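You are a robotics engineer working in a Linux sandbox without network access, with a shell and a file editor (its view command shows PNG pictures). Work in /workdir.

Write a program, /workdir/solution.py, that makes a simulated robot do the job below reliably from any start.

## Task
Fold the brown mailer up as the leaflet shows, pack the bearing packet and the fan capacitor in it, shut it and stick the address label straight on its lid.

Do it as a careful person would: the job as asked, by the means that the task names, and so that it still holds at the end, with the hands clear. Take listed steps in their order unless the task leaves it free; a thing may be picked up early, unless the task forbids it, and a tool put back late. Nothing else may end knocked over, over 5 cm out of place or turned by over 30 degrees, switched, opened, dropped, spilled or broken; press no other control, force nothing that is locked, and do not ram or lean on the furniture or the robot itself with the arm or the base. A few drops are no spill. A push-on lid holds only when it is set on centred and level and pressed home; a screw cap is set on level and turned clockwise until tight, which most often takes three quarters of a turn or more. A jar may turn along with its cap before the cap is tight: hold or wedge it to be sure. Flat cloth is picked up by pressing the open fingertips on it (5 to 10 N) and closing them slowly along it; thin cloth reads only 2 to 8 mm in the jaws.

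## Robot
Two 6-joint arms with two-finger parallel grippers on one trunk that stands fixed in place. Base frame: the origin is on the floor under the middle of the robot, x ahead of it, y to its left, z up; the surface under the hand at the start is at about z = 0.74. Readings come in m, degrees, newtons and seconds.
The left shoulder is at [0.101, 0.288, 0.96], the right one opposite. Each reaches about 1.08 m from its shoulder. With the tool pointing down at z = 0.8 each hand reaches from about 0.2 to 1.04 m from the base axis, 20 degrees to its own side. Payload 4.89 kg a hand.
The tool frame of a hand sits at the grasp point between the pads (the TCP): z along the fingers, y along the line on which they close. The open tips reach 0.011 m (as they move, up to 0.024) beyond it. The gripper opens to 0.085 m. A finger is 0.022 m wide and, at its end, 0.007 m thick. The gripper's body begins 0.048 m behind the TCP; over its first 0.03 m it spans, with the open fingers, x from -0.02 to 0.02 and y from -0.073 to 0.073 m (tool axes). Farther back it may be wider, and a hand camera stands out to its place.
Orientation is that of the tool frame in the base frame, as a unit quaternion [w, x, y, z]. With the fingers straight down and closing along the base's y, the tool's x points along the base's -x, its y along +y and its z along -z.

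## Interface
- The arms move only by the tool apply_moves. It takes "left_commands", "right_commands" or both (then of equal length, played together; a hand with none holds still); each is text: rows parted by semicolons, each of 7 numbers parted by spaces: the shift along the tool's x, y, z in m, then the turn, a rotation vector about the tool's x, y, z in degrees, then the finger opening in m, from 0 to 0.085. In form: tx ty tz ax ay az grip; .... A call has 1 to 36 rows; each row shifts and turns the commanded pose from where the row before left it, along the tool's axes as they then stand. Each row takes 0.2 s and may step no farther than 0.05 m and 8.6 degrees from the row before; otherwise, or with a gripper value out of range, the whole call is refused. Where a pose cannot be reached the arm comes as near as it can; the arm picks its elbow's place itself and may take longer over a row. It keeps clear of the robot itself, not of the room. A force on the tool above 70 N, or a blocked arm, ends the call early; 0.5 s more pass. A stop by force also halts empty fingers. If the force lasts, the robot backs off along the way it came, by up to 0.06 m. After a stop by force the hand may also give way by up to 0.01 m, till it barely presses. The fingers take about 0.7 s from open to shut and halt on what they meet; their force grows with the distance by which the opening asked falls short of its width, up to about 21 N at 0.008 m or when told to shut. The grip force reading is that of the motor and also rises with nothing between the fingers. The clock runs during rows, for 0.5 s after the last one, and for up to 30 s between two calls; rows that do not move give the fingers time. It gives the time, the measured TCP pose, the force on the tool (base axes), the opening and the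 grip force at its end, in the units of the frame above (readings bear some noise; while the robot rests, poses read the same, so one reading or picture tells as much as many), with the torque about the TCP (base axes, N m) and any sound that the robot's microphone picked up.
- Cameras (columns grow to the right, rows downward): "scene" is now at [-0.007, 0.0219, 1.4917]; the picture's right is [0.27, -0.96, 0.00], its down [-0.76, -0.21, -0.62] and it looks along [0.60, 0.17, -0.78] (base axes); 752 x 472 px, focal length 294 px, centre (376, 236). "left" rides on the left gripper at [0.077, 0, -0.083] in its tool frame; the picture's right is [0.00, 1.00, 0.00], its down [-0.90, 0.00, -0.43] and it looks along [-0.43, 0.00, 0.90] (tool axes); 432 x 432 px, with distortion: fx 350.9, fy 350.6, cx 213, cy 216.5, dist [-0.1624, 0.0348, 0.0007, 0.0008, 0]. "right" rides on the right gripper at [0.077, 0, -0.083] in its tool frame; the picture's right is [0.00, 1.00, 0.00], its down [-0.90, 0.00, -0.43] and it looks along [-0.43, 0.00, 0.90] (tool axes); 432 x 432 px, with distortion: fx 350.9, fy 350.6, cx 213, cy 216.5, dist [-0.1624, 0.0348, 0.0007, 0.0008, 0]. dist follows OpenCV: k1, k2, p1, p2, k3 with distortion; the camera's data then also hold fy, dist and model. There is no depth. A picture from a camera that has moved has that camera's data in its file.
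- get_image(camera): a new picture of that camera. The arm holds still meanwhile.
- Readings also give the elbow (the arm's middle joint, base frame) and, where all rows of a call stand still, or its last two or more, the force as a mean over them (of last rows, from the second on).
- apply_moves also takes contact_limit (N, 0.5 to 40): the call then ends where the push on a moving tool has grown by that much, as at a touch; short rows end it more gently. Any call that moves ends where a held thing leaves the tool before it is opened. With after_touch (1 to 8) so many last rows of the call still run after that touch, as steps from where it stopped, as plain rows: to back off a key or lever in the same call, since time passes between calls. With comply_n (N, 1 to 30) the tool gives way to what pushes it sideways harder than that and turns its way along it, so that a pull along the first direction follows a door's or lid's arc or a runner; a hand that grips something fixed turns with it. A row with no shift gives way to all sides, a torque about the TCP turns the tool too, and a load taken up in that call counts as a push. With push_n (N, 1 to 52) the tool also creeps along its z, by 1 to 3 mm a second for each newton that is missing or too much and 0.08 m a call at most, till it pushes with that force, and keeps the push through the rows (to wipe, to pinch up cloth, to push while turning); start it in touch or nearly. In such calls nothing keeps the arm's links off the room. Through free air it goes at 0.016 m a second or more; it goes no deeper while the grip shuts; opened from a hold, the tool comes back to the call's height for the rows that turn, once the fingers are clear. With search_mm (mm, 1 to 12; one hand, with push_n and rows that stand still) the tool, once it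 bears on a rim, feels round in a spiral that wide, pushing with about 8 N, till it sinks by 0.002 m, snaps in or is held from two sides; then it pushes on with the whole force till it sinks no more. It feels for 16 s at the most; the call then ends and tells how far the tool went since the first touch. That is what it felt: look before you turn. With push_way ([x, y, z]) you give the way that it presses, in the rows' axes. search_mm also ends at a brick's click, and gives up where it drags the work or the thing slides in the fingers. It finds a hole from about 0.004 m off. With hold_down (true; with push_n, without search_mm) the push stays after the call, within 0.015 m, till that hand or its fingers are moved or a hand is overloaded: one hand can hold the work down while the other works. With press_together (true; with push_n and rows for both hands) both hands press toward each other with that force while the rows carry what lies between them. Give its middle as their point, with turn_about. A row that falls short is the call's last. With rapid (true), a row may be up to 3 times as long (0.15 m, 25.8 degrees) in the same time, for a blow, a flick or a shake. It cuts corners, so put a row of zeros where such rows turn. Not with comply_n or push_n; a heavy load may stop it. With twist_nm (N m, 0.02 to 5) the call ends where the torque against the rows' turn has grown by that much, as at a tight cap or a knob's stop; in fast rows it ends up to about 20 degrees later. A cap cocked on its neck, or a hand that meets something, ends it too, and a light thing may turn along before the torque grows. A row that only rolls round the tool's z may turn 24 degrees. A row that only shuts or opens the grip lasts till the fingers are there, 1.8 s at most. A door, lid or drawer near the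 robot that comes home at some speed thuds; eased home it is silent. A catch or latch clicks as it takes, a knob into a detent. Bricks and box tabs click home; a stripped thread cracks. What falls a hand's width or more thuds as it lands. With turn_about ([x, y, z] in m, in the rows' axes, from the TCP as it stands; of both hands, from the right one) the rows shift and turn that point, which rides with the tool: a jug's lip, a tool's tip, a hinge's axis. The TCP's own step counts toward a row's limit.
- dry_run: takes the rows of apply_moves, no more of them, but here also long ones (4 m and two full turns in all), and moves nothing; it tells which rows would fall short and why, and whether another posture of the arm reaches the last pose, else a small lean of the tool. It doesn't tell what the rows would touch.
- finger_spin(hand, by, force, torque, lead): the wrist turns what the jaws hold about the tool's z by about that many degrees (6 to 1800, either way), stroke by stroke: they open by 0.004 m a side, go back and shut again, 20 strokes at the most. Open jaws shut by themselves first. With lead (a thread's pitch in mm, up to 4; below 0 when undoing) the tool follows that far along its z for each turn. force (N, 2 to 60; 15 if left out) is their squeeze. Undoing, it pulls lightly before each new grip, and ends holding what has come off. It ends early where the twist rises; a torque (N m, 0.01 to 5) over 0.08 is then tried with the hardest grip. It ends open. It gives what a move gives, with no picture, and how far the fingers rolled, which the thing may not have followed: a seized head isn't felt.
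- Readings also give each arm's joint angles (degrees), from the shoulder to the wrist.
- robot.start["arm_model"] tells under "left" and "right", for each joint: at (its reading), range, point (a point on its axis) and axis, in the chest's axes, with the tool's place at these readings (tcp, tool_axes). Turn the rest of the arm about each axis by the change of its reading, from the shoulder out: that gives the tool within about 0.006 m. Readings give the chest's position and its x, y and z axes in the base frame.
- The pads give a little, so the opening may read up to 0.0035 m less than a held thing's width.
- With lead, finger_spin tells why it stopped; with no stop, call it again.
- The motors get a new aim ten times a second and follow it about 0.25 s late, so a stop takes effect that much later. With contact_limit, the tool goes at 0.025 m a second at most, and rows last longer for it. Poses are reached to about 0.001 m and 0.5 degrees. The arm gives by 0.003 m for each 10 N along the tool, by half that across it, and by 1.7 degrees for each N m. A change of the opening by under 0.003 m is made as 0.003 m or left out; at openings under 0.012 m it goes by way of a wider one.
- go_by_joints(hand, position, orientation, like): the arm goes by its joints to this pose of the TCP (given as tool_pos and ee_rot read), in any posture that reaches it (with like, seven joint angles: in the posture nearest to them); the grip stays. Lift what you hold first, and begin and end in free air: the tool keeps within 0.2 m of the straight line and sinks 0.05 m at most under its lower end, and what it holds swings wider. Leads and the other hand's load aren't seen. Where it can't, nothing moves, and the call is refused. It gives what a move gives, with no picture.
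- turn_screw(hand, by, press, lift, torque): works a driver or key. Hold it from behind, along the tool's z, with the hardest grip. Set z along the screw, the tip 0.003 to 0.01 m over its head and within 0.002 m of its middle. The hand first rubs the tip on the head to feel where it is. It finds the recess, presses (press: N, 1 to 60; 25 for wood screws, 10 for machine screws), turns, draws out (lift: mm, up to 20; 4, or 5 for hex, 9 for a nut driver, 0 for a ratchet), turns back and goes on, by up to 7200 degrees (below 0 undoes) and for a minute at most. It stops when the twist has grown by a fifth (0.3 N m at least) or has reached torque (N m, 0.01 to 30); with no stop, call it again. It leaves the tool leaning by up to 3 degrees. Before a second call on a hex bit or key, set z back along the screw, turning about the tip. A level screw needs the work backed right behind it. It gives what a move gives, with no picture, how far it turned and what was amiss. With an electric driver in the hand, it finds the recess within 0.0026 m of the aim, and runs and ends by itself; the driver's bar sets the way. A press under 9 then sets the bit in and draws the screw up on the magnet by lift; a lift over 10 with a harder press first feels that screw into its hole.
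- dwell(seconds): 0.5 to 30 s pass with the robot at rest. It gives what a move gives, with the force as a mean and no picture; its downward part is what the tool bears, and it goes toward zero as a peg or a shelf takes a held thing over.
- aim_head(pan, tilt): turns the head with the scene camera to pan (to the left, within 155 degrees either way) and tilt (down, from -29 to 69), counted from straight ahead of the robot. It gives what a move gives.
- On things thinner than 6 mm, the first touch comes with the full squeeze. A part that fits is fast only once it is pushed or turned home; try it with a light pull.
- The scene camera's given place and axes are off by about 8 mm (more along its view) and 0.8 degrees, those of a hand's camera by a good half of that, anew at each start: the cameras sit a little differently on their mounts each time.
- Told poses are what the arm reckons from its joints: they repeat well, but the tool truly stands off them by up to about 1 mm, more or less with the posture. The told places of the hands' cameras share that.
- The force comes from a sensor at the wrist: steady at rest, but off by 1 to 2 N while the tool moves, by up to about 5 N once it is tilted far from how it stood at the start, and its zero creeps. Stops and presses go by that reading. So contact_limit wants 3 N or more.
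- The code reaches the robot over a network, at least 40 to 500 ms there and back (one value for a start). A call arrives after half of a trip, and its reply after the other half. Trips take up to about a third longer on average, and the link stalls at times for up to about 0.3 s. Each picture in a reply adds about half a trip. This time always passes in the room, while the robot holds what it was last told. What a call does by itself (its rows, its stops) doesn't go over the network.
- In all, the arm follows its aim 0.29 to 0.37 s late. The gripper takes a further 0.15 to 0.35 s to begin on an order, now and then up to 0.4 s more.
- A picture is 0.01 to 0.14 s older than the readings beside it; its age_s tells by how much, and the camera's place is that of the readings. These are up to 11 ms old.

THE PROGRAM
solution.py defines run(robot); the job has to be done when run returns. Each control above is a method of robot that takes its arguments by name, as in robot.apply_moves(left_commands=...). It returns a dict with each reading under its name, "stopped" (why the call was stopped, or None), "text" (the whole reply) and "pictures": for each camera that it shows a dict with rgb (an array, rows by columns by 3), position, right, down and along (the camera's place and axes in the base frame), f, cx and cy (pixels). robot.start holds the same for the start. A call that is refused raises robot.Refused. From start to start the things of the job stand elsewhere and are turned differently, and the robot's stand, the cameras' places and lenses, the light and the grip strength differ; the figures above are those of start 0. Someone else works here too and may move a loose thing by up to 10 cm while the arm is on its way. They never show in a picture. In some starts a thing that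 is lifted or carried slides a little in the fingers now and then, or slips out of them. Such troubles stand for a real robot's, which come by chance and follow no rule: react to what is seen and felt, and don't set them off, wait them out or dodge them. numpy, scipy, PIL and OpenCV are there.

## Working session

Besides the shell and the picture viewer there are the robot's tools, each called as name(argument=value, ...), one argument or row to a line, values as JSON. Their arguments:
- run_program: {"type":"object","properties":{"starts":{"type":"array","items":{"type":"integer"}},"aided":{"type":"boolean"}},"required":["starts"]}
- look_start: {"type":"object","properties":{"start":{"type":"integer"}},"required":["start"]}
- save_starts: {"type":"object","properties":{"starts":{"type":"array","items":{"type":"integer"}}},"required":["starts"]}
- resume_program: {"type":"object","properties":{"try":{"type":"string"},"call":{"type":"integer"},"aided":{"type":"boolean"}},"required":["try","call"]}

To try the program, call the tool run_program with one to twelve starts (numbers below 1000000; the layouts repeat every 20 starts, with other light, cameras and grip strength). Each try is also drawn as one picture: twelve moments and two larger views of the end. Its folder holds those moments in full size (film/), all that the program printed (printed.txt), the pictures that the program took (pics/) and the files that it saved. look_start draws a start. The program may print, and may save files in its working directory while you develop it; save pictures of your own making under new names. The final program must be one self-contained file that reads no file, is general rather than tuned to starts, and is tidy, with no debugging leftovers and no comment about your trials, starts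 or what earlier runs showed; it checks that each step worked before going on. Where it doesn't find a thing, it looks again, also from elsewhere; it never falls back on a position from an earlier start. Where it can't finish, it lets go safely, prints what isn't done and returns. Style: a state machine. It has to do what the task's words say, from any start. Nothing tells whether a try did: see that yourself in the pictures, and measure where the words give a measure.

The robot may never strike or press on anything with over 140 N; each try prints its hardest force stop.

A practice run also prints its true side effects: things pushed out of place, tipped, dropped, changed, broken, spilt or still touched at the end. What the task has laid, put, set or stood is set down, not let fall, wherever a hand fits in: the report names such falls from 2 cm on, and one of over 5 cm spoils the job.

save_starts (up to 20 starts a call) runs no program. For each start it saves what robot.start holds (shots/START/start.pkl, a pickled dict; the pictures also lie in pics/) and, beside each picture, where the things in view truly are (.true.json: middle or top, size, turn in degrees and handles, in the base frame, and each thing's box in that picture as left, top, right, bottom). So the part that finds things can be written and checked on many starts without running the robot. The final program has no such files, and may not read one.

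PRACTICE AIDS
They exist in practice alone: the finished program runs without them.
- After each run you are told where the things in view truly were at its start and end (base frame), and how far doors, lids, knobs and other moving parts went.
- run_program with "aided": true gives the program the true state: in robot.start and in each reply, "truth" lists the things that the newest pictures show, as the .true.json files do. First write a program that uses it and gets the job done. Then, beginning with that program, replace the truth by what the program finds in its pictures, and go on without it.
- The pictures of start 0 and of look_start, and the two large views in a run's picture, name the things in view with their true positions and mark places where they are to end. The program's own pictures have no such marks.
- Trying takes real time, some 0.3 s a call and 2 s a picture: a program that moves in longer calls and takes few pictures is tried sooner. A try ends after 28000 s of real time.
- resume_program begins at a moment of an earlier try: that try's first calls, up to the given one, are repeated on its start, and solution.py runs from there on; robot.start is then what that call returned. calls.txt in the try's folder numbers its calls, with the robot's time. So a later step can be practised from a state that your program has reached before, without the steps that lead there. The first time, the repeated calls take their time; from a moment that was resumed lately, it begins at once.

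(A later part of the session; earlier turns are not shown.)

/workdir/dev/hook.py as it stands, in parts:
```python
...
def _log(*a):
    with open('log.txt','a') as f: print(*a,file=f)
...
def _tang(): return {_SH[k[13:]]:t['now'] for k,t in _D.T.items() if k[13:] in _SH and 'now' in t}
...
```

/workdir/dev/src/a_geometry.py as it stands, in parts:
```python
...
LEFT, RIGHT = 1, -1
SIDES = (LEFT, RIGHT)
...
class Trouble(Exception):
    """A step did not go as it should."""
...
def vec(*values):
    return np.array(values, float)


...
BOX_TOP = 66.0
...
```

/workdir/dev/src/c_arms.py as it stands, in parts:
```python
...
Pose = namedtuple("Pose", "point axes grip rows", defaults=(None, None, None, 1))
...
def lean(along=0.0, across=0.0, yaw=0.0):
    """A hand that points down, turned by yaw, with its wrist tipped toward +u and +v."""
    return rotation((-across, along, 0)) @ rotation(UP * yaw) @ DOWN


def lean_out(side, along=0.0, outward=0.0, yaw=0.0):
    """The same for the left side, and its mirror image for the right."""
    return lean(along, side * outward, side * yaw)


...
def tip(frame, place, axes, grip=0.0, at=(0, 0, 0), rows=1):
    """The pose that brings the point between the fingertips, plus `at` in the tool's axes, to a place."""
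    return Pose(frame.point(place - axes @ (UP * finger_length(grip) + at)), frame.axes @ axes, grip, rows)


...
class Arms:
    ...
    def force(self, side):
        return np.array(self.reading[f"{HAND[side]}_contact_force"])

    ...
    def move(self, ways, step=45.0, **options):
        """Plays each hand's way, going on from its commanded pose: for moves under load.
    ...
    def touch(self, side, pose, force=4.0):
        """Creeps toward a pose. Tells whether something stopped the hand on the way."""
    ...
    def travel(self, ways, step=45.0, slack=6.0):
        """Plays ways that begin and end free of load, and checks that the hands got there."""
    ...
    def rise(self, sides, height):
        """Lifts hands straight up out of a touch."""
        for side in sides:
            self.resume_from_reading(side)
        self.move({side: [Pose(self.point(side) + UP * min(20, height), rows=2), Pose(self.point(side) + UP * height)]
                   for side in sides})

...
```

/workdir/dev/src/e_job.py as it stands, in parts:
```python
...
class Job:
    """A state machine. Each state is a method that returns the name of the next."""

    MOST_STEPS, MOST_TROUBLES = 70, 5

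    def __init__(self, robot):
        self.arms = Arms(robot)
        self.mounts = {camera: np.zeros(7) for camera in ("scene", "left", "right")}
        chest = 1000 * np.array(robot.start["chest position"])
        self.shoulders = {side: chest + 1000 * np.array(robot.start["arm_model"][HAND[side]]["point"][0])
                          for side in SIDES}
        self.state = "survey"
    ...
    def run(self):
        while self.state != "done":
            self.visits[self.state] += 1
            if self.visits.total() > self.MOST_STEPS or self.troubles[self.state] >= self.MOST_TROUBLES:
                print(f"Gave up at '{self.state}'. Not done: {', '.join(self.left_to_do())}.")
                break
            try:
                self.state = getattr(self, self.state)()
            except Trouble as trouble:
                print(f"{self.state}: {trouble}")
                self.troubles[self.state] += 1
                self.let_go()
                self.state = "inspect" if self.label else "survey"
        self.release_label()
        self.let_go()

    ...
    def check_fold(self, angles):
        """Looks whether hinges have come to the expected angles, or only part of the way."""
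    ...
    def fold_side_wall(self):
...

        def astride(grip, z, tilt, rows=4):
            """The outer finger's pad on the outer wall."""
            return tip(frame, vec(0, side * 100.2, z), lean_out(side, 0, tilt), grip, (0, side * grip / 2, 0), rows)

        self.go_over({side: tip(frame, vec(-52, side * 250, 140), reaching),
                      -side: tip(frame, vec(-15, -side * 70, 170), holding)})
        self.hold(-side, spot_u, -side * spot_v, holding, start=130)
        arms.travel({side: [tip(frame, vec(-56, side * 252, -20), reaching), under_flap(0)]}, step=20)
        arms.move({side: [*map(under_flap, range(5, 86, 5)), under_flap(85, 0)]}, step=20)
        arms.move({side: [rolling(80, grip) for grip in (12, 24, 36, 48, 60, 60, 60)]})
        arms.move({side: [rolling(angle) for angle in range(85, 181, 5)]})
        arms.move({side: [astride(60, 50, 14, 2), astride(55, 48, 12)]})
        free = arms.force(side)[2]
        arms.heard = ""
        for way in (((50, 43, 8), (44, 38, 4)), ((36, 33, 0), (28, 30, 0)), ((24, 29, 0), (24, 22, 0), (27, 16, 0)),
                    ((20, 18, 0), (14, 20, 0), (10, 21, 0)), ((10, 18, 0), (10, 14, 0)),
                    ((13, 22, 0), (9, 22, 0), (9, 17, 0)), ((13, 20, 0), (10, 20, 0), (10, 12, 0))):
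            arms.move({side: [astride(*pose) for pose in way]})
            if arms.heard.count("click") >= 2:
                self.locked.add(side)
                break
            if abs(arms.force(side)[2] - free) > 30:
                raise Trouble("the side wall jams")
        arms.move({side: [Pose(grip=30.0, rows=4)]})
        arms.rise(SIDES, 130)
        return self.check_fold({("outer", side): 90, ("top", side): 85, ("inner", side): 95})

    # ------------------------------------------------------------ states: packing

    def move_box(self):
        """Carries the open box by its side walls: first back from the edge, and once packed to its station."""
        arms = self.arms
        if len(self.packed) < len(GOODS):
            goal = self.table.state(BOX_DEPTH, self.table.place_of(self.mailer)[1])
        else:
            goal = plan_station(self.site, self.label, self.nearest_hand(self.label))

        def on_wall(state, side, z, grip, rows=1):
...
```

```bash
cd /workdir; dev/l . | head -42 | cut -c1-200 | sed 's/ r:.*F=[-0-9,]*//'
```

```text
== 052_start3
#203 [485] experiment:1727 l:-0.2,95.1,18.4 F=2,1,-5 w=11.6 wL=8 Lo=90 Lt=70 Li=107 eLB=90 mailer@476,187,1,-90,0 packet@724,536,9,0,0 capac
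((20, 18), (14, 20), (10, 21)) 6.7 {'B': 85.9, 'F': 85.9, 'eLF': 89.5, 'Lo': 89.7, 'Lt': 69.6, 'Li': 107.4, 'eLB': 89.5}
#204 [487] experiment:1727 l:-0.0,95.1,16.6 F=-1,1,9 w=11.9
((10, 18), (10, 14)) 7.0 {'B': 85.9, 'F': 85.9, 'eLF': 89.5, 'Lo': 89.7, 'Lt': 69.7, 'Li': 107.4, 'eLB': 89.5}
#205 [490] experiment:1727 l:-0.6,94.0,10.6 F=0,0,-0 w=14.5
((14, 12),) 0.4 {'B': 85.9, 'F': 85.9, 'eLF': 89.5, 'Lo': 89.7, 'Lt': 69.6, 'Li': 107.5, 'eLB': 89.5}
#206 [491] experiment:1727 l:-0.1,96.4,11.1 F=3,-3,-1 w=9.3 | Li=109
((6, 14),) 14.9 {'B': 85.9, 'F': 85.9, 'eLF': 89.6, 'Lo': 89.9, 'Lt': 70.8, 'Li': 109.3, 'eLB': 89.6}
#207 [493] experiment:1727 l:-0.9,96.4,12.1 F=2,-4,-6 w=9.3
((6, 17),) 15.1 {'B': 85.9, 'F': 85.9, 'eLF': 89.6, 'Lo': 89.9, 'Lt': 70.6, 'Li': 109.5, 'eLB': 89.6}
#208 [496] experiment:1727 l:-0.5,95.9,16.1 F=-0,2,-0 w=10.7 | Lt=76 Li=103
((10, 17),) 1.0 {'B': 85.9, 'F': 85.9, 'eLF': 89.5, 'Lo': 89.7, 'Lt': 76.2, 'Li': 103.0, 'eLB': 89.5}
#209 [498] experiment:1727 l:-0.1,95.9,11.2 F=0,1,1 w=10.7
((10, 12),) 0.8 {'B': 85.9, 'F': 85.9, 'eLF': 89.5, 'Lo': 89.7, 'Lt': 76.6, 'Li': 102.6, 'eLB': 89.5}
#210 [501] experiment:1727 l:-0.9,97.3,11.7 F=2,-10,-7 w=9.3
((14, 12), (0, 14), (0, 17)) 32.3 {'B': 85.9, 'F': 85.9, 'eLF': 89.5, 'Lo': 89.7, 'Lt': 77.7, 'Li': 102.6, 'eLB': 89.5}
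#211 [502] experiment:1727 l:-0.6,97.6,11.2 F=2,-11,-0 w=9.3 | Lt=78
((0, 12),) 31.8 {'B': 85.9, 'F': 85.9, 'eLF': 89.5, 'Lo': 89.7, 'Lt': 77.8, 'Li': 102.6, 'eLB': 89.5}
#212 [504] experiment:1727 l:-0.1,96.7,11.2 F=1,3,-1 w=10.7 | Li=101 mailer@476,189,1,-89,0
((10, 12),) 1.1 {'B': 85.9, 'F': 85.9, 'eLF': 89.5, 'Lo': 89.7, 'Lt': 78.2, 'Li': 101.0, 'eLB': 89.5}
#213 [506] experiment:1727 l:0.3,96.6,8.8 F=0,4,2 w=10.7
((10, 8),) 1.6 {'B': 85.9, 'F': 85.9, 'eLF': 89.5, 'Lo': 89.7, 'Lt': 78.3, 'Li': 100.9, 'eLB': 89.5}
```

```bash
cd /workdir; cat > dev/x.py <<'E'
CALL=202
def experiment(j):
    arms,frame,side=j.arms,j.frame,LEFT
    def astride(grip, z, tilt=0, rows=4):
        return tip(frame, vec(0, side * 100.2, z), lean_out(side, 0, tilt), grip, (0, side * grip / 2, 0), rows)
    def rep(w): _log(w,arms.reading['left_gripper_force'],{k:v for k,v in _tang().items() if k in('Lo','Lt','Li')})
    arms.heard=''
    for way in (((20,16),(14,17),(10,18)),((6,19),),((11,18),),((30,18),(30,80)),):
        arms.move({side:[astride(*p) for p in way]});rep(way)
    arms.travel({side:[tip(frame,vec(0,side*92,74),lean(),0,rows=6)]});rep('over')
    for f in(6,8,8):
        arms.touch(side,tip(frame,vec(0,side*92,55),lean()),f);rep(f)
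        if arms.heard.count('click')>=2: break
E
dev/mk runs/047_start3/state_0188_fold_side_wall.pk dev/x.py
```

```text
(no output)
```

resume_program(
  try="047_start3",
  call=202,
  aided=true,
)

```text
start 3: the program ran to its end; ended at 496 s after 6 calls; force stops 0; side effects: spares box is still touched; picture: runs/053_start3/film.png
truly, at the start (base frame, m): brown mailer middle [0.717, 0.12, 0.741], turned -171.0 degrees; bearing packet middle [0.726, 0.363, 0.749], turned 16.0 degrees; brown mailer inside top [0.718, 0.116, 0.743], turned -171.0 degrees; fan capacitor middle [0.606, 0.441, 0.749], turned -56.0 degrees; address label middle [0.562, -0.246, 0.81], turned -69.0 degrees; label feeder middle [0.613, -0.227, 0.792], turned -69.0 degrees; brown mailer right lid wing middle [0.638, -0.081, 0.741], turned to 0.0 degrees (shut 90.0, open 0.0); brown mailer right back ear middle [0.611, 0.009, 0.741], turned to 0.0 degrees (shut 90.0, open 0.0); brown mailer lid middle [0.747, -0.062, 0.741], turned to -0.0 degrees (shut 90.0, open 0.0); brown mailer tuck flap middle [0.761, -0.149, 0.741], turned to -0.0 degrees (shut 90.0, open 0.0); brown mailer right front ear middle [0.582, 0.19, 0.741], turned to -0.0 degrees (shut 90.0, open 0.0); brown mailer back wall middle [0.732, 0.028, 0.741], turned to -0.0 degrees (shut 90.0, open 0.0); brown mailer front wall middle [0.702, 0.211, 0.741], turned to 0.0 degrees (shut 90.0, open 0.0); brown mailer right outer wall middle [0.589, 0.098, 0.741], turned to 0.0 degrees (shut 90.0, open 0.0); brown mailer right wall top middle [0.555, 0.093, 0.741], turned to 0.0 degrees (shut 90.0, open 0.0); brown mailer right inner wall middle [0.521, 0.087, 0.741], turned to 0.0 degrees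 (shut 90.0, open 0.0)
truly, at the end (base frame, m): brown mailer middle [0.476, 0.187, 0.741], turned -90.0 degrees; brown mailer inside top [0.48, 0.188, 0.743], turned -90.0 degrees; brown mailer left wall top middle [0.476, 0.283, 0.805], turned to 81.8 degrees (shut 90.0, open 0.0); brown mailer left inner wall middle [0.476, 0.279, 0.774], turned to 97.5 degrees (shut 90.0, open 0.0); brown mailer left outer wall middle [0.476, 0.286, 0.773], turned to 89.6 degrees (shut 90.0, open 0.0); brown mailer left front ear middle [0.441, 0.282, 0.773], turned to 89.5 degrees (shut 90.0, open 0.0); brown mailer front wall middle [0.414, 0.187, 0.773], turned to 88.0 degrees (shut 90.0, open 0.0); brown mailer right front ear middle [0.442, 0.089, 0.773], turned to 82.9 degrees (shut 90.0, open 0.0); brown mailer back wall middle [0.539, 0.188, 0.773], turned to 87.9 degrees (shut 90.0, open 0.0); brown mailer right back ear middle [0.513, 0.089, 0.773], turned to 82.5 degrees (shut 90.0, open 0.0); brown mailer right outer wall middle [0.477, 0.057, 0.741], turned to 0.0 degrees (shut 90.0, open 0.0); brown mailer lid middle [0.541, 0.188, 0.864], turned to 0.9 degrees (shut 90.0, open 0.0); brown mailer right lid wing middle [0.542, 0.078, 0.865], turned to 0.1 degrees (shut 90.0, open 0.0); brown mailer tuck flap middle [0.543, 0.188, 0.952], turned to 0.0 degrees (shut 90.0, open 0.0); brown mailer right inner wall middle [0.478, -0.012, 0.742], turned to -0.0 degrees (shut 90.0, open 0.0)
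truly, parts that move: brown mailer right lid wing turns from 90 (shut) to 0 (open) degrees: 0 at the start, 0 to 0.1 on the way, 0.1 at the end; brown mailer right back ear turns from 90 (shut) to 0 (open) degrees: 0 at the start, 0 to 82.5 on the way, 82.5 at the end; brown mailer lid turns from 90 (shut) to 0 (open) degrees: -0 at the start, -0 to 0.9 on the way, 0.9 at the end; brown mailer tuck flap turns from 90 (shut) to 0 (open) degrees: -0 at the start, -0 to -0 on the way, 0 at the end; brown mailer right front ear turns from 90 (shut) to 0 (open) degrees: -0 at the start, -0 to 82.9 on the way, 82.9 at the end; brown mailer back wall turns from 90 (shut) to 0 (open) degrees: -0 at the start, -0 to 87.9 on the way, 87.9 at the end; brown mailer front wall turns from 90 (shut) to 0 (open) degrees: 0 at the start, 0 to 88 on the way, 88 at the end; brown mailer right outer wall turns from 90 (shut) to 0 (open) degrees: 0 at the start, 0 to 0 on the way, 0 at the end
```

```bash
cd /workdir; dev/l . | head -42 | cut -c1-220 | sed 's/ r:[-0-9.,]* F=[-0-9,]*//'
```

```text
== 053_start3
#203 [484] experiment:1728 l:-0.0,95.3,16.9 F=2,1,-2 w=11.6 | eRB=82 eRF=83 B=86 F=86 eLF=90 wL=8 Lo=90 Lt=70 Li=108 eLB=83 mailer@476,187,1,-90,0 packet@724,536,9,0,0 capacitor@595,536,9,-90,0
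((20, 16), (14, 17), (10, 18)) 5.9 {'Lo': 89.8, 'Lt': 69.6, 'Li': 107.9}
#204 [486] experiment:1728 l:-0.1,96.3,17.0 F=3,-3,-2 w=9.3 | Lt=71
((6, 19),) 11.6 {'Lo': 89.9, 'Lt': 71.3, 'Li': 108.8}
#205 [489] experiment:1728 l:0.3,95.4,16.9 F=1,2,-1 w=11.6 | Lt=78 Li=101
((11, 18),) 1.0 {'Lo': 89.7, 'Lt': 77.8, 'Li': 101.4}
#206 [491] experiment:1728 l:0.2,84.8,79.4 F=-0,-1,-1 w=30.4 HEARD click, click | B=88 F=88 Lt=82 Li=98
((30, 18), (30, 80)) 0.0 {'Lo': 89.6, 'Lt': 81.7, 'Li': 97.6}
#207 [493] experiment:1729 l:0.1,92.2,73.5 F=-0,-0,-0
over 25.7 {'Lo': 89.6, 'Lt': 81.7, 'Li': 97.6}
#208 [496] experiment:1731 l:-0.5,91.8,66.6 F=-0,0,-0 STOP stopped in row 11 (left hand): the force on the tool changed by as muc
6 25.8 {'Lo': 89.6, 'Lt': 81.8, 'Li': 97.5}
```

```bash
cd /workdir; python3 - <<'E'
p='dev/src/e_job.py';s=open(p).read()
a=s.index('''        free = arms.force(side)[2]
        arms.heard = ""''');b=s.index('    # ------------------------------------------------------------ states: packing')
s=s[:a]+'''        free = arms.force(side)[2]
        for way in (((50, 43, 8), (44, 38, 4)), ((36, 33), (28, 30)), ((24, 29), (24, 22), (27, 16))):
            arms.move({side: [astride(*pose) for pose in way]})
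            if abs(arms.force(side)[2] - free) > 30:
                raise Trouble("the side wall jams")
        for squeeze in (7, 4, 0):
            if not self.has_clicked(side):
                arms.move({side: [astride(*pose) for pose in ((20, 16), (14, 17), (10, 18), (squeeze, 19), (12, 18), (22, 18))]})
        arms.move({side: [Pose(grip=30.0, rows=4)]})
        arms.rise([side], 75)
        if not self.has_clicked(side):
            arms.travel({side: [tip(frame, vec(0, side * 92, BOX_TOP + 12), lean(), rows=6)]})
            arms.touch(side, tip(frame, vec(0, side * 92, BOX_TOP - 10), lean()), 12)
            self.has_clicked(side)
        arms.rise(SIDES, 130)
        return self.check_fold({("outer", side): 90, ("top", side): 83, ("inner", side): 97})

    def has_clicked(self, side):
        """Tells whether both tabs of a side wall have been heard to click home."""
        if side not in self.locked and self.arms.heard.count("click") >= 2:
            self.locked.add(side)
            self.arms.heard = ""
        return side in self.locked

'''+s[b:]
s=s.replace("def astride(grip, z, tilt, rows=4):","def astride(grip, z, tilt=0, rows=4):")
s=s.replace("MOST_STEPS, MOST_TROUBLES = 70, 5","MOST_VISITS, MOST_TROUBLES = 12, 5")
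s=s.replace('''            if self.visits.total() > self.MOST_STEPS or self.troubles[self.state] >= self.MOST_TROUBLES:''','''            stuck = self.state != "inspect" and self.visits[self.state] > self.MOST_VISITS
            if stuck or self.troubles[self.state] >= self.MOST_TROUBLES:''')
open(p,'w').write(s)
E
dev/mk; cat > dev/r <<'E'
#!/bin/bash
# r [run]: one-screen verdict of each start
R=${1:-$(ls /workdir/runs | tail -1 | cut -d_ -f1)}
for d in $(ls -d /workdir/runs/${R}*); do echo "== $(basename $d)"; grep -E 'TROUBLE|SEEN stuck|SHORT' $d/log.txt | cut -c1-170 | sed 's/ [lr]:.*SHORT/ SHORT/' | uniq | head -${N:-7}; grep STOP $d/log.txt | grep -v -E 'left the to|changed by as' | cut -c1-200|head -3; grep STATE $d/log.txt | awk '{print $2}' | grep -v inspect | uniq -c | awk '$1>1{printf "%s x%s, ",$2,$1}'; grep END $d/log.txt | sed 's/{.*} troubles//' ; done
E
chmod +x dev/r
```

```text
(no output)
```

run_program(
  starts=[0,2,6,7],
  aided=true,
)

```text
start 0: the program ran to its end; ended at 848 s after 388 calls; force stops 0; side effects: none; picture: runs/054_start0/film.png
truly, at the start (base frame, m): brown mailer middle [0.49, 0.082, 0.741], turned -89.0 degrees; bearing packet middle [0.679, 0.474, 0.749], turned 154.0 degrees; brown mailer inside top [0.494, 0.082, 0.743], turned -89.0 degrees; fan capacitor middle [0.579, 0.408, 0.749], turned 7.0 degrees; address label middle [0.745, -0.123, 0.81], turned -117.0 degrees; brown mailer right lid wing middle [0.677, -0.027, 0.741], turned to 0.0 degrees (shut 90.0, open 0.0); brown mailer right back ear middle [0.583, -0.04, 0.741], turned to 0.0 degrees (shut 90.0, open 0.0); brown mailer left inner wall middle [0.489, 0.281, 0.741], turned to 0.0 degrees (shut 90.0, open 0.0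); label feeder middle [0.794, -0.147, 0.792], turned -117.0 degrees; brown mailer right wall top middle [0.492, -0.083, 0.741], turned to 0.0 degrees (shut 90.0, open 0.0); brown mailer right outer wall middle [0.492, -0.048, 0.741], turned to 0.0 degrees (shut 90.0, open 0.0); brown mailer lid middle [0.675, 0.083, 0.741], turned to -0.0 degrees (shut 90.0, open 0.0); brown mailer right inner wall middle [0.492, -0.118, 0.741], turned to 0.0 degrees (shut 90.0, open 0.0); brown mailer left wall top middle [0.489, 0.246, 0.741], turned to 0.0 degrees (shut 90.0, open 0.0); brown mailer back wall middle [0.584, 0.083, 0.741], turned to -0.0 degrees (shut 90.0, open 0.0); brown mailer tuck flap middle [0.763, 0.084, 0.741], turned to -0.0 degrees (shut 90.0, open 0.0)
truly, at the end (base frame, m): address label middle [0.548, 0.119, 0.808], turned -90.0 degrees; brown mailer left wall top middle [0.55, 0.234, 0.805], turned to 82.6 degrees (shut 90.0, open 0.0); brown mailer left outer wall middle [0.55, 0.238, 0.773], turned to 89.6 degrees (shut 90.0, open 0.0); brown mailer left lid wing middle [0.549, 0.227, 0.783], turned to 88.9 degrees (shut 90.0, open 0.0)
truly, parts that move: brown mailer right lid wing turns from 90 (shut) to 0 (open) degrees: 0 at the start, 0 to 94.3 on the way, 88.9 at the end; brown mailer right back ear turns from 90 (shut) to 0 (open) degrees: 0 at the start, -43.7 to 146 on the way, 89.5 at the end; brown mailer left inner wall turns from 90 (shut) to 0 (open) degrees: 0 at the start, 0 to 99.5 on the way, 96.7 at the end; brown mailer right wall top turns from 90 (shut) to 0 (open) degrees: 0 at the start, 0 to 99.8 on the way, 82.4 at the end; brown mailer right outer wall turns from 90 (shut) to 0 (open) degrees: 0 at the start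, -0.2 to 90.4 on the way, 89.6 at the end; brown mailer lid turns from 90 (shut) to 0 (open) degrees: -0 at the start, -0 to 87 on the way, 87 at the end; brown mailer right inner wall turns from 90 (shut) to 0 (open) degrees: 0 at the start, 0 to 99.3 on the way, 96.9 at the end; brown mailer left wall top turns from 90 (shut) to 0 (open) degrees: 0 at the start, 0 to 97.6 on the way, 82.6 at the end
pack: the bearing packet is not in the fingers

start 2: the program ran to its end; ended at 927 s after 413 calls; force stops 0; side effects: none; picture: runs/054_start2/film.png
truly, at the start (base frame, m): brown mailer middle [0.589, 0.108, 0.741], turned 167.0 degrees; bearing packet middle [0.444, 0.358, 0.749], turned 59.0 degrees; brown mailer inside top [0.588, 0.104, 0.743], turned 167.0 degrees; fan capacitor middle [0.431, 0.257, 0.749], turned -53.0 degrees; address label middle [0.721, -0.198, 0.81], turned -126.0 degrees; brown mailer tuck flap middle [0.529, -0.158, 0.741], turned to -0.0 degrees (shut 90.0, open 0.0); brown mailer left lid wing middle [0.656, -0.098, 0.741], turned to 0.0 degrees (shut 90.0, open 0.0); brown mailer lid middle [0.548, -0.072, 0.741], turned to -0.0 degrees (shut 90.0, open 0.0); label feeder middle [0.765, -0.23, 0.792], turned -126.0 degrees; brown mailer left back ear middle [0.688, -0.009, 0.741], turned to 0.0 degrees (shut 90.0, open 0.0); brown mailer back wall middle [0.568, 0.017, 0.741], turned to -0.0 degrees (shut 90.0, open 0.0); brown mailer right lid wing middle [0.44, -0.049, 0.741], turned to 0.0 degrees (shut 90.0, open 0.0); brown mailer right front ear middle [0.49, 0.224, 0.741], turned to -0.0 degrees (shut 90.0, open 0.0); brown mailer front wall middle [0.609, 0.198, 0.741], turned to 0.0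 degrees (shut 90.0, open 0.0); brown mailer right back ear middle [0.449, 0.045, 0.741], turned to 0.0 degrees (shut 90.0, open 0.0); brown mailer left outer wall middle [0.716, 0.079, 0.741], turned to 0.0 degrees (shut 90.0, open 0.0)
truly, at the end (base frame, m): address label middle [0.552, 0.07, 0.804], turned -91.0 degrees; brown mailer left wall top middle [0.552, 0.189, 0.805], turned to 82.6 degrees (shut 90.0, open 0.0); brown mailer left outer wall middle [0.552, 0.192, 0.773], turned to 89.6 degrees (shut 90.0, open 0.0); brown mailer left inner wall middle [0.552, 0.185, 0.774], turned to 96.8 degrees (shut 90.0, open 0.0); brown mailer left lid wing middle [0.552, 0.181, 0.779], turned to 89.0 degrees (shut 90.0, open 0.0)
truly, parts that move: brown mailer tuck flap turns from 90 (shut) to 0 (open) degrees: -0 at the start, -0 to 107.4 on the way, 88.4 at the end; brown mailer left lid wing turns from 90 (shut) to 0 (open) degrees: 0 at the start, 0 to 93.8 on the way, 89 at the end; brown mailer lid turns from 90 (shut) to 0 (open) degrees: -0 at the start, -0 to 91.2 on the way, 91.2 at the end; brown mailer left back ear turns from 90 (shut) to 0 (open) degrees: 0 at the start, -35.7 to 144.9 on the way, 89.6 at the end; brown mailer back wall turns from 90 (shut) to 0 (open) degrees: -0 at the start, -0.5 to 150.1 on the way, 91 at the end; brown mailer right lid wing turns from 90 (shut) to 0 (open) degrees: 0 at the start, 0 to 95.5 on the way, 89 at the end; brown mailer right front ear turns from 90 (shut) to 0 (open) degrees: -0 at the start, -44 to 142.5 on the way, 89.5 at the end; brown mailer front wall turns from 90 (shut) to 0 (open) degrees: 0 at the start, -1.3 to 150.8 on the way, 89.3 at the end
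pack: the fan capacitor is not where it was

start 6: the program ran to its end; ended at 235 s after 147 calls; force stops 5, the hardest at 70 N; side effects: none; picture: runs/054_start6/film.png
truly, at the start (base frame, m): brown mailer middle [0.563, 0.084, 0.741], turned -29.0 degrees; bearing packet middle [0.451, 0.319, 0.749], turned -131.0 degrees; brown mailer inside top [0.565, 0.088, 0.743], turned -29.0 degrees; fan capacitor middle [0.552, 0.485, 0.749], turned 167.0 degrees; address label middle [0.51, -0.286, 0.81], turned -82.0 degrees; label feeder middle [0.565, -0.278, 0.792], turned -82.0 degrees; brown mailer right front ear middle [0.626, -0.055, 0.741], turned to -0.0 degrees (shut 90.0, open 0.0); brown mailer right wall top middle [0.707, 0.004, 0.741], turned to 0.0 degrees (shut 90.0, open 0.0); brown mailer right inner wall middle [0.737, -0.013, 0.741], turned to 0.0 degrees (shut 90.0, open 0.0); brown mailer right outer wall middle [0.677, 0.021, 0.741], turned to 0.0 degrees (shut 90.0, open 0.0); brown mailer front wall middle [0.518, 0.003, 0.741], turned to 0.0 degrees (shut 90.0, open 0.0); brown mailer right back ear middle [0.715, 0.105, 0.741], turned to 0.0 degrees (shut 90.0, open 0.0); brown mailer left lid wing middle [0.557, 0.3, 0.741], turned to 0.0 degrees (shut 90.0, open 0.0); brown mailer tuck flap middle [0.695, 0.322, 0.741], turned to -0.0 degrees (shut 90.0, open 0.0); brown mailer left front ear middle [0.412, 0.063, 0.741], turned to -0.0 degrees (shut 90.0, open 0.0); brown mailer lid middle [0.653, 0.245, 0.741], turned to -0.0 degrees (shut 90.0, open 0.0)
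truly, at the end (base frame, m): brown mailer middle [0.485, 0.125, 0.742], turned -79.0 degrees; bearing packet middle [0.444, 0.566, 0.749], turned -90.0 degrees; brown mailer inside top [0.489, 0.126, 0.743], turned -79.0 degrees; fan capacitor middle [0.552, 0.485, 0.749], turned 167.0 degrees; address label middle [0.51, -0.286, 0.81], turned -82.0 degrees; brown mailer left inner wall middle [0.447, 0.321, 0.742], turned to -0.1 degrees (shut 90.0, open 0.0); label feeder middle [0.565, -0.278, 0.792], turned -82.0 degrees; brown mailer left wall top middle [0.453, 0.287, 0.742], turned to 0.5 degrees (shut 90.0, open 0.0); brown mailer left back ear middle [0.552, 0.263, 0.742], turned to 0.0 degrees (shut 90.0, open 0.0); brown mailer left outer wall middle [0.46, 0.253, 0.742], turned to 0.0 degrees (shut 90.0, open 0.0); brown mailer left lid wing middle [0.646, 0.27, 0.742], turned to 0.4 degrees (shut 90.0, open 0.0); brown mailer left front ear middle [0.372, 0.228, 0.742], turned to 0.5 degrees (shut 90.0, open 0.0)
truly, parts that move: brown mailer right front ear turns from 90 (shut) to 0 (open) degrees: -0 at the start, -0 to 1 on the way, 0.4 at the end; brown mailer right wall top turns from 90 (shut) to 0 (open) degrees: 0 at the start, -0.1 to 0.4 on the way, 0.4 at the end; brown mailer right inner wall turns from 90 (shut) to 0 (open) degrees: 0 at the start, -0.1 to 0.3 on the way, 0.3 at the end; brown mailer right outer wall turns from 90 (shut) to 0 (open) degrees: 0 at the start, 0 to 0.1 on the way, 0 at the end; brown mailer front wall turns from 90 (shut) to 0 (open) degrees: 0 at the start, 0 to 0.1 on the way, -0 at the end; brown mailer right back ear turns from 90 (shut) to 0 (open) degrees: 0 at the start, -0.1 to 1 on the way, 0.3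 at the end; brown mailer left lid wing turns from 90 (shut) to 0 (open) degrees: 0 at the start, 0 to 0.4 on the way, 0.4 at the end; brown mailer tuck flap turns from 90 (shut) to 0 (open) degrees: -0 at the start, -0 to -0 on the way, -0 at the end
bring_to_edge: stopped in row 12 (left hand): the force on the tool passed its limit at 70 N (the readings are from after the stop); the commanded pose is now the measured one
bring_to_edge: stopped in row 11 (left hand): the force on the tool passed its limit at 70 N (the readings are from after the stop); the commanded pose is now the measured one
bring_to_edge: stopped in row 4 (left hand): the force on the tool passed its limit at 70 N (the readings are from after the stop); the commanded pose is now the measured one
bring_to_edge: stopped in row 4 (left hand): the force on the tool passed its limit at 70 N (the readings are from after the stop); the commanded pose is now the measured one
bring_to_edge: stopped in row 6 (left hand): the force on the tool passed its limit at 70 N (the readings are from after the stop); the commanded pose is now the measured one
Gave up at 'bring_to_edge'. Not done: folding, packing the bearing packet, packing the fan capacitor, shutting, labelling.

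start 7: the program ran to its end; ended at 844 s after 376 calls; force stops 0; side effects: none; picture: runs/054_start7/film.png
truly, at the start (base frame, m): brown mailer middle [0.665, -0.043, 0.741], turned -73.0 degrees; bearing packet middle [0.923, 0.271, 0.749], turned -76.0 degrees; brown mailer inside top [0.669, -0.042, 0.743], turned -73.0 degrees; fan capacitor middle [0.816, 0.325, 0.749], turned 50.0 degrees; address label middle [0.926, -0.406, 0.81], turned -61.0 degrees; brown mailer right inner wall middle [0.722, -0.234, 0.741], turned to 0.0 degrees (shut 90.0, open 0.0); brown mailer right wall top middle [0.712, -0.201, 0.741], turned to 0.0 degrees (shut 90.0, open 0.0); brown mailer right outer wall middle [0.702, -0.168, 0.741], turned to 0.0 degrees (shut 90.0, open 0.0); brown mailer right front ear middle [0.612, -0.186, 0.741], turned to -0.0 degrees (shut 90.0, open 0.0); brown mailer right back ear middle [0.788, -0.134, 0.741], turned to 0.0 degrees (shut 90.0, open 0.0); brown mailer left inner wall middle [0.609, 0.148, 0.741], turned to 0.0 degrees (shut 90.0, open 0.0); brown mailer front wall middle [0.576, -0.069, 0.741], turned to 0.0 degrees (shut 90.0, open 0.0); brown mailer left wall top middle [0.618, 0.115, 0.741], turned to 0.0 degrees (shut 90.0, open 0.0); brown mailer left outer wall middle [0.628, 0.082, 0.741], turned to 0.0 degrees (shut 90.0, open 0.0); brown mailer back wall middle [0.755, -0.016, 0.741], turned to -0.0 degrees (shut 90.0, open 0.0); brown mailer right lid wing middle [0.874, -0.096, 0.741], turned to 0.0 degrees (shut 90.0, open 0.0)
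truly, at the end (base frame, m): address label middle [0.639, 0.063, 0.804], turned -89.0 degrees; brown mailer left wall top middle [0.639, 0.181, 0.805], turned to 82.7 degrees (shut 90.0, open 0.0)
truly, parts that move: brown mailer right inner wall turns from 90 (shut) to 0 (open) degrees: 0 at the start, 0 to 99.7 on the way, 97.1 at the end; brown mailer right wall top turns from 90 (shut) to 0 (open) degrees: 0 at the start, 0 to 99.7 on the way, 82.2 at the end; brown mailer right outer wall turns from 90 (shut) to 0 (open) degrees: 0 at the start, -0.2 to 90.4 on the way, 89.6 at the end; brown mailer right front ear turns from 90 (shut) to 0 (open) degrees: -0 at the start, -47.9 to 144.5 on the way, 89.5 at the end; brown mailer right back ear turns from 90 (shut) to 0 (open) degrees: 0 at the start, -30 to 144.2 on the way, 89.6 at the end; brown mailer left inner wall turns from 90 (shut) to 0 (open) degrees: 0 at the start, 0 to 99.9 on the way, 96.6 at the end; brown mailer front wall turns from 90 (shut) to 0 (open) degrees: 0 at the start, -0.8 to 151.8 on the way, 89.3 at the end; brown mailer left wall top turns from 90 (shut) to 0 (open) degrees: 0 at the start, 0 to 97.9 on the way, 82.7 at the end
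```

```bash
cd /workdir; dev/r
```

```text
== 054_start0
TROUBLE pack the bearing packet is not in the fingers
   SEEN stuck label -1.0,-21.9,2.3 true -2.7,-20.0,1.0
   SEEN stuck label -0.9,-22.0,2.5 true -1.7,-20.0,1.0
fold_front_wall x2, fold_ears x2, fold_side_wall x2, pack x4, END done  {'pack': 1} calls 388 pics 95
== 054_start2
TROUBLE pack the fan capacitor is not where it was
   SEEN stuck label 1.3,-23.0,0.5 true -2.0,-23.0,-1.0
   SEEN stuck label 1.4,-23.4,0.6 true -1.0,-24.0,-1.0
bring_to_edge x4, fold_ears x2, fold_side_wall x2, pack x4, END done  {'pack': 1} calls 413 pics 108
== 054_start6
TROUBLE bring_to_edge stopped in row 12 (left hand): the force on the tool passed its limit at 70 N (the readings are from after the stop); the commanded pose is now the 
TROUBLE bring_to_edge stopped in row 11 (left hand): the force on the tool passed its limit at 70 N (the readings are from after the stop); the commanded pose is now the 
TROUBLE bring_to_edge stopped in row 4 (left hand): the force on the tool passed its limit at 70 N (the readings are from after the stop); the commanded pose is now the m
TROUBLE bring_to_edge stopped in row 6 (left hand): the force on the tool passed its limit at 70 N (the readings are from after the stop); the commanded pose is now the m
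#50 [80] slide:1072 l:119.4,167.5,-0.6 F=0,0,-0 r:-144.8,-63.3,-0.2 F=0,0,1 STOP stopped in row 12 (left hand): the force on the tool passed its limit  | mailer@511,99,2,-53,0
#72 [116] slide:1072 l:117.4,151.4,-1.0 F=1,2,0 r:-130.1,-100.5,0.6 F=-0,-0,1 STOP stopped in row 11 (left hand): the force on the tool passed its limit  | mailer@489,119,2,-74,0
#94 [150] slide:1072 l:-70.9,160.6,1.8 F=0,3,8 r:71.0,-160.2,-0.0 F=1,1,1 STOP stopped in row 4 (left hand): the force on the tool passed its limit a | mailer@488,119,2,-76,0
bring_to_edge x6, END bring_to_edge  {'bring_to_edge': 5} calls 147 pics 61
== 054_start7
#210 [496] look_closely:1331 SHORT left hand out of reach, approached as far as the arm can: row 10 (row 10: joint 3 at its end (1 i
#236 [546] look_closely:1331 SHORT left hand out of reach, approached as far as the arm can: row 10 (row 10: joint 3 at its end (1 i
   SEEN stuck label 0.2,-20.8,0.6 true -2.0,-23.0,1.0
   SEEN stuck label 0.3,-21.2,0.7 true -1.0,-23.0,1.0
bring_to_edge x2, fold_front_wall x2, fold_ears x2, fold_side_wall x2, pack x3, END done  {} calls 376 pics 94
```

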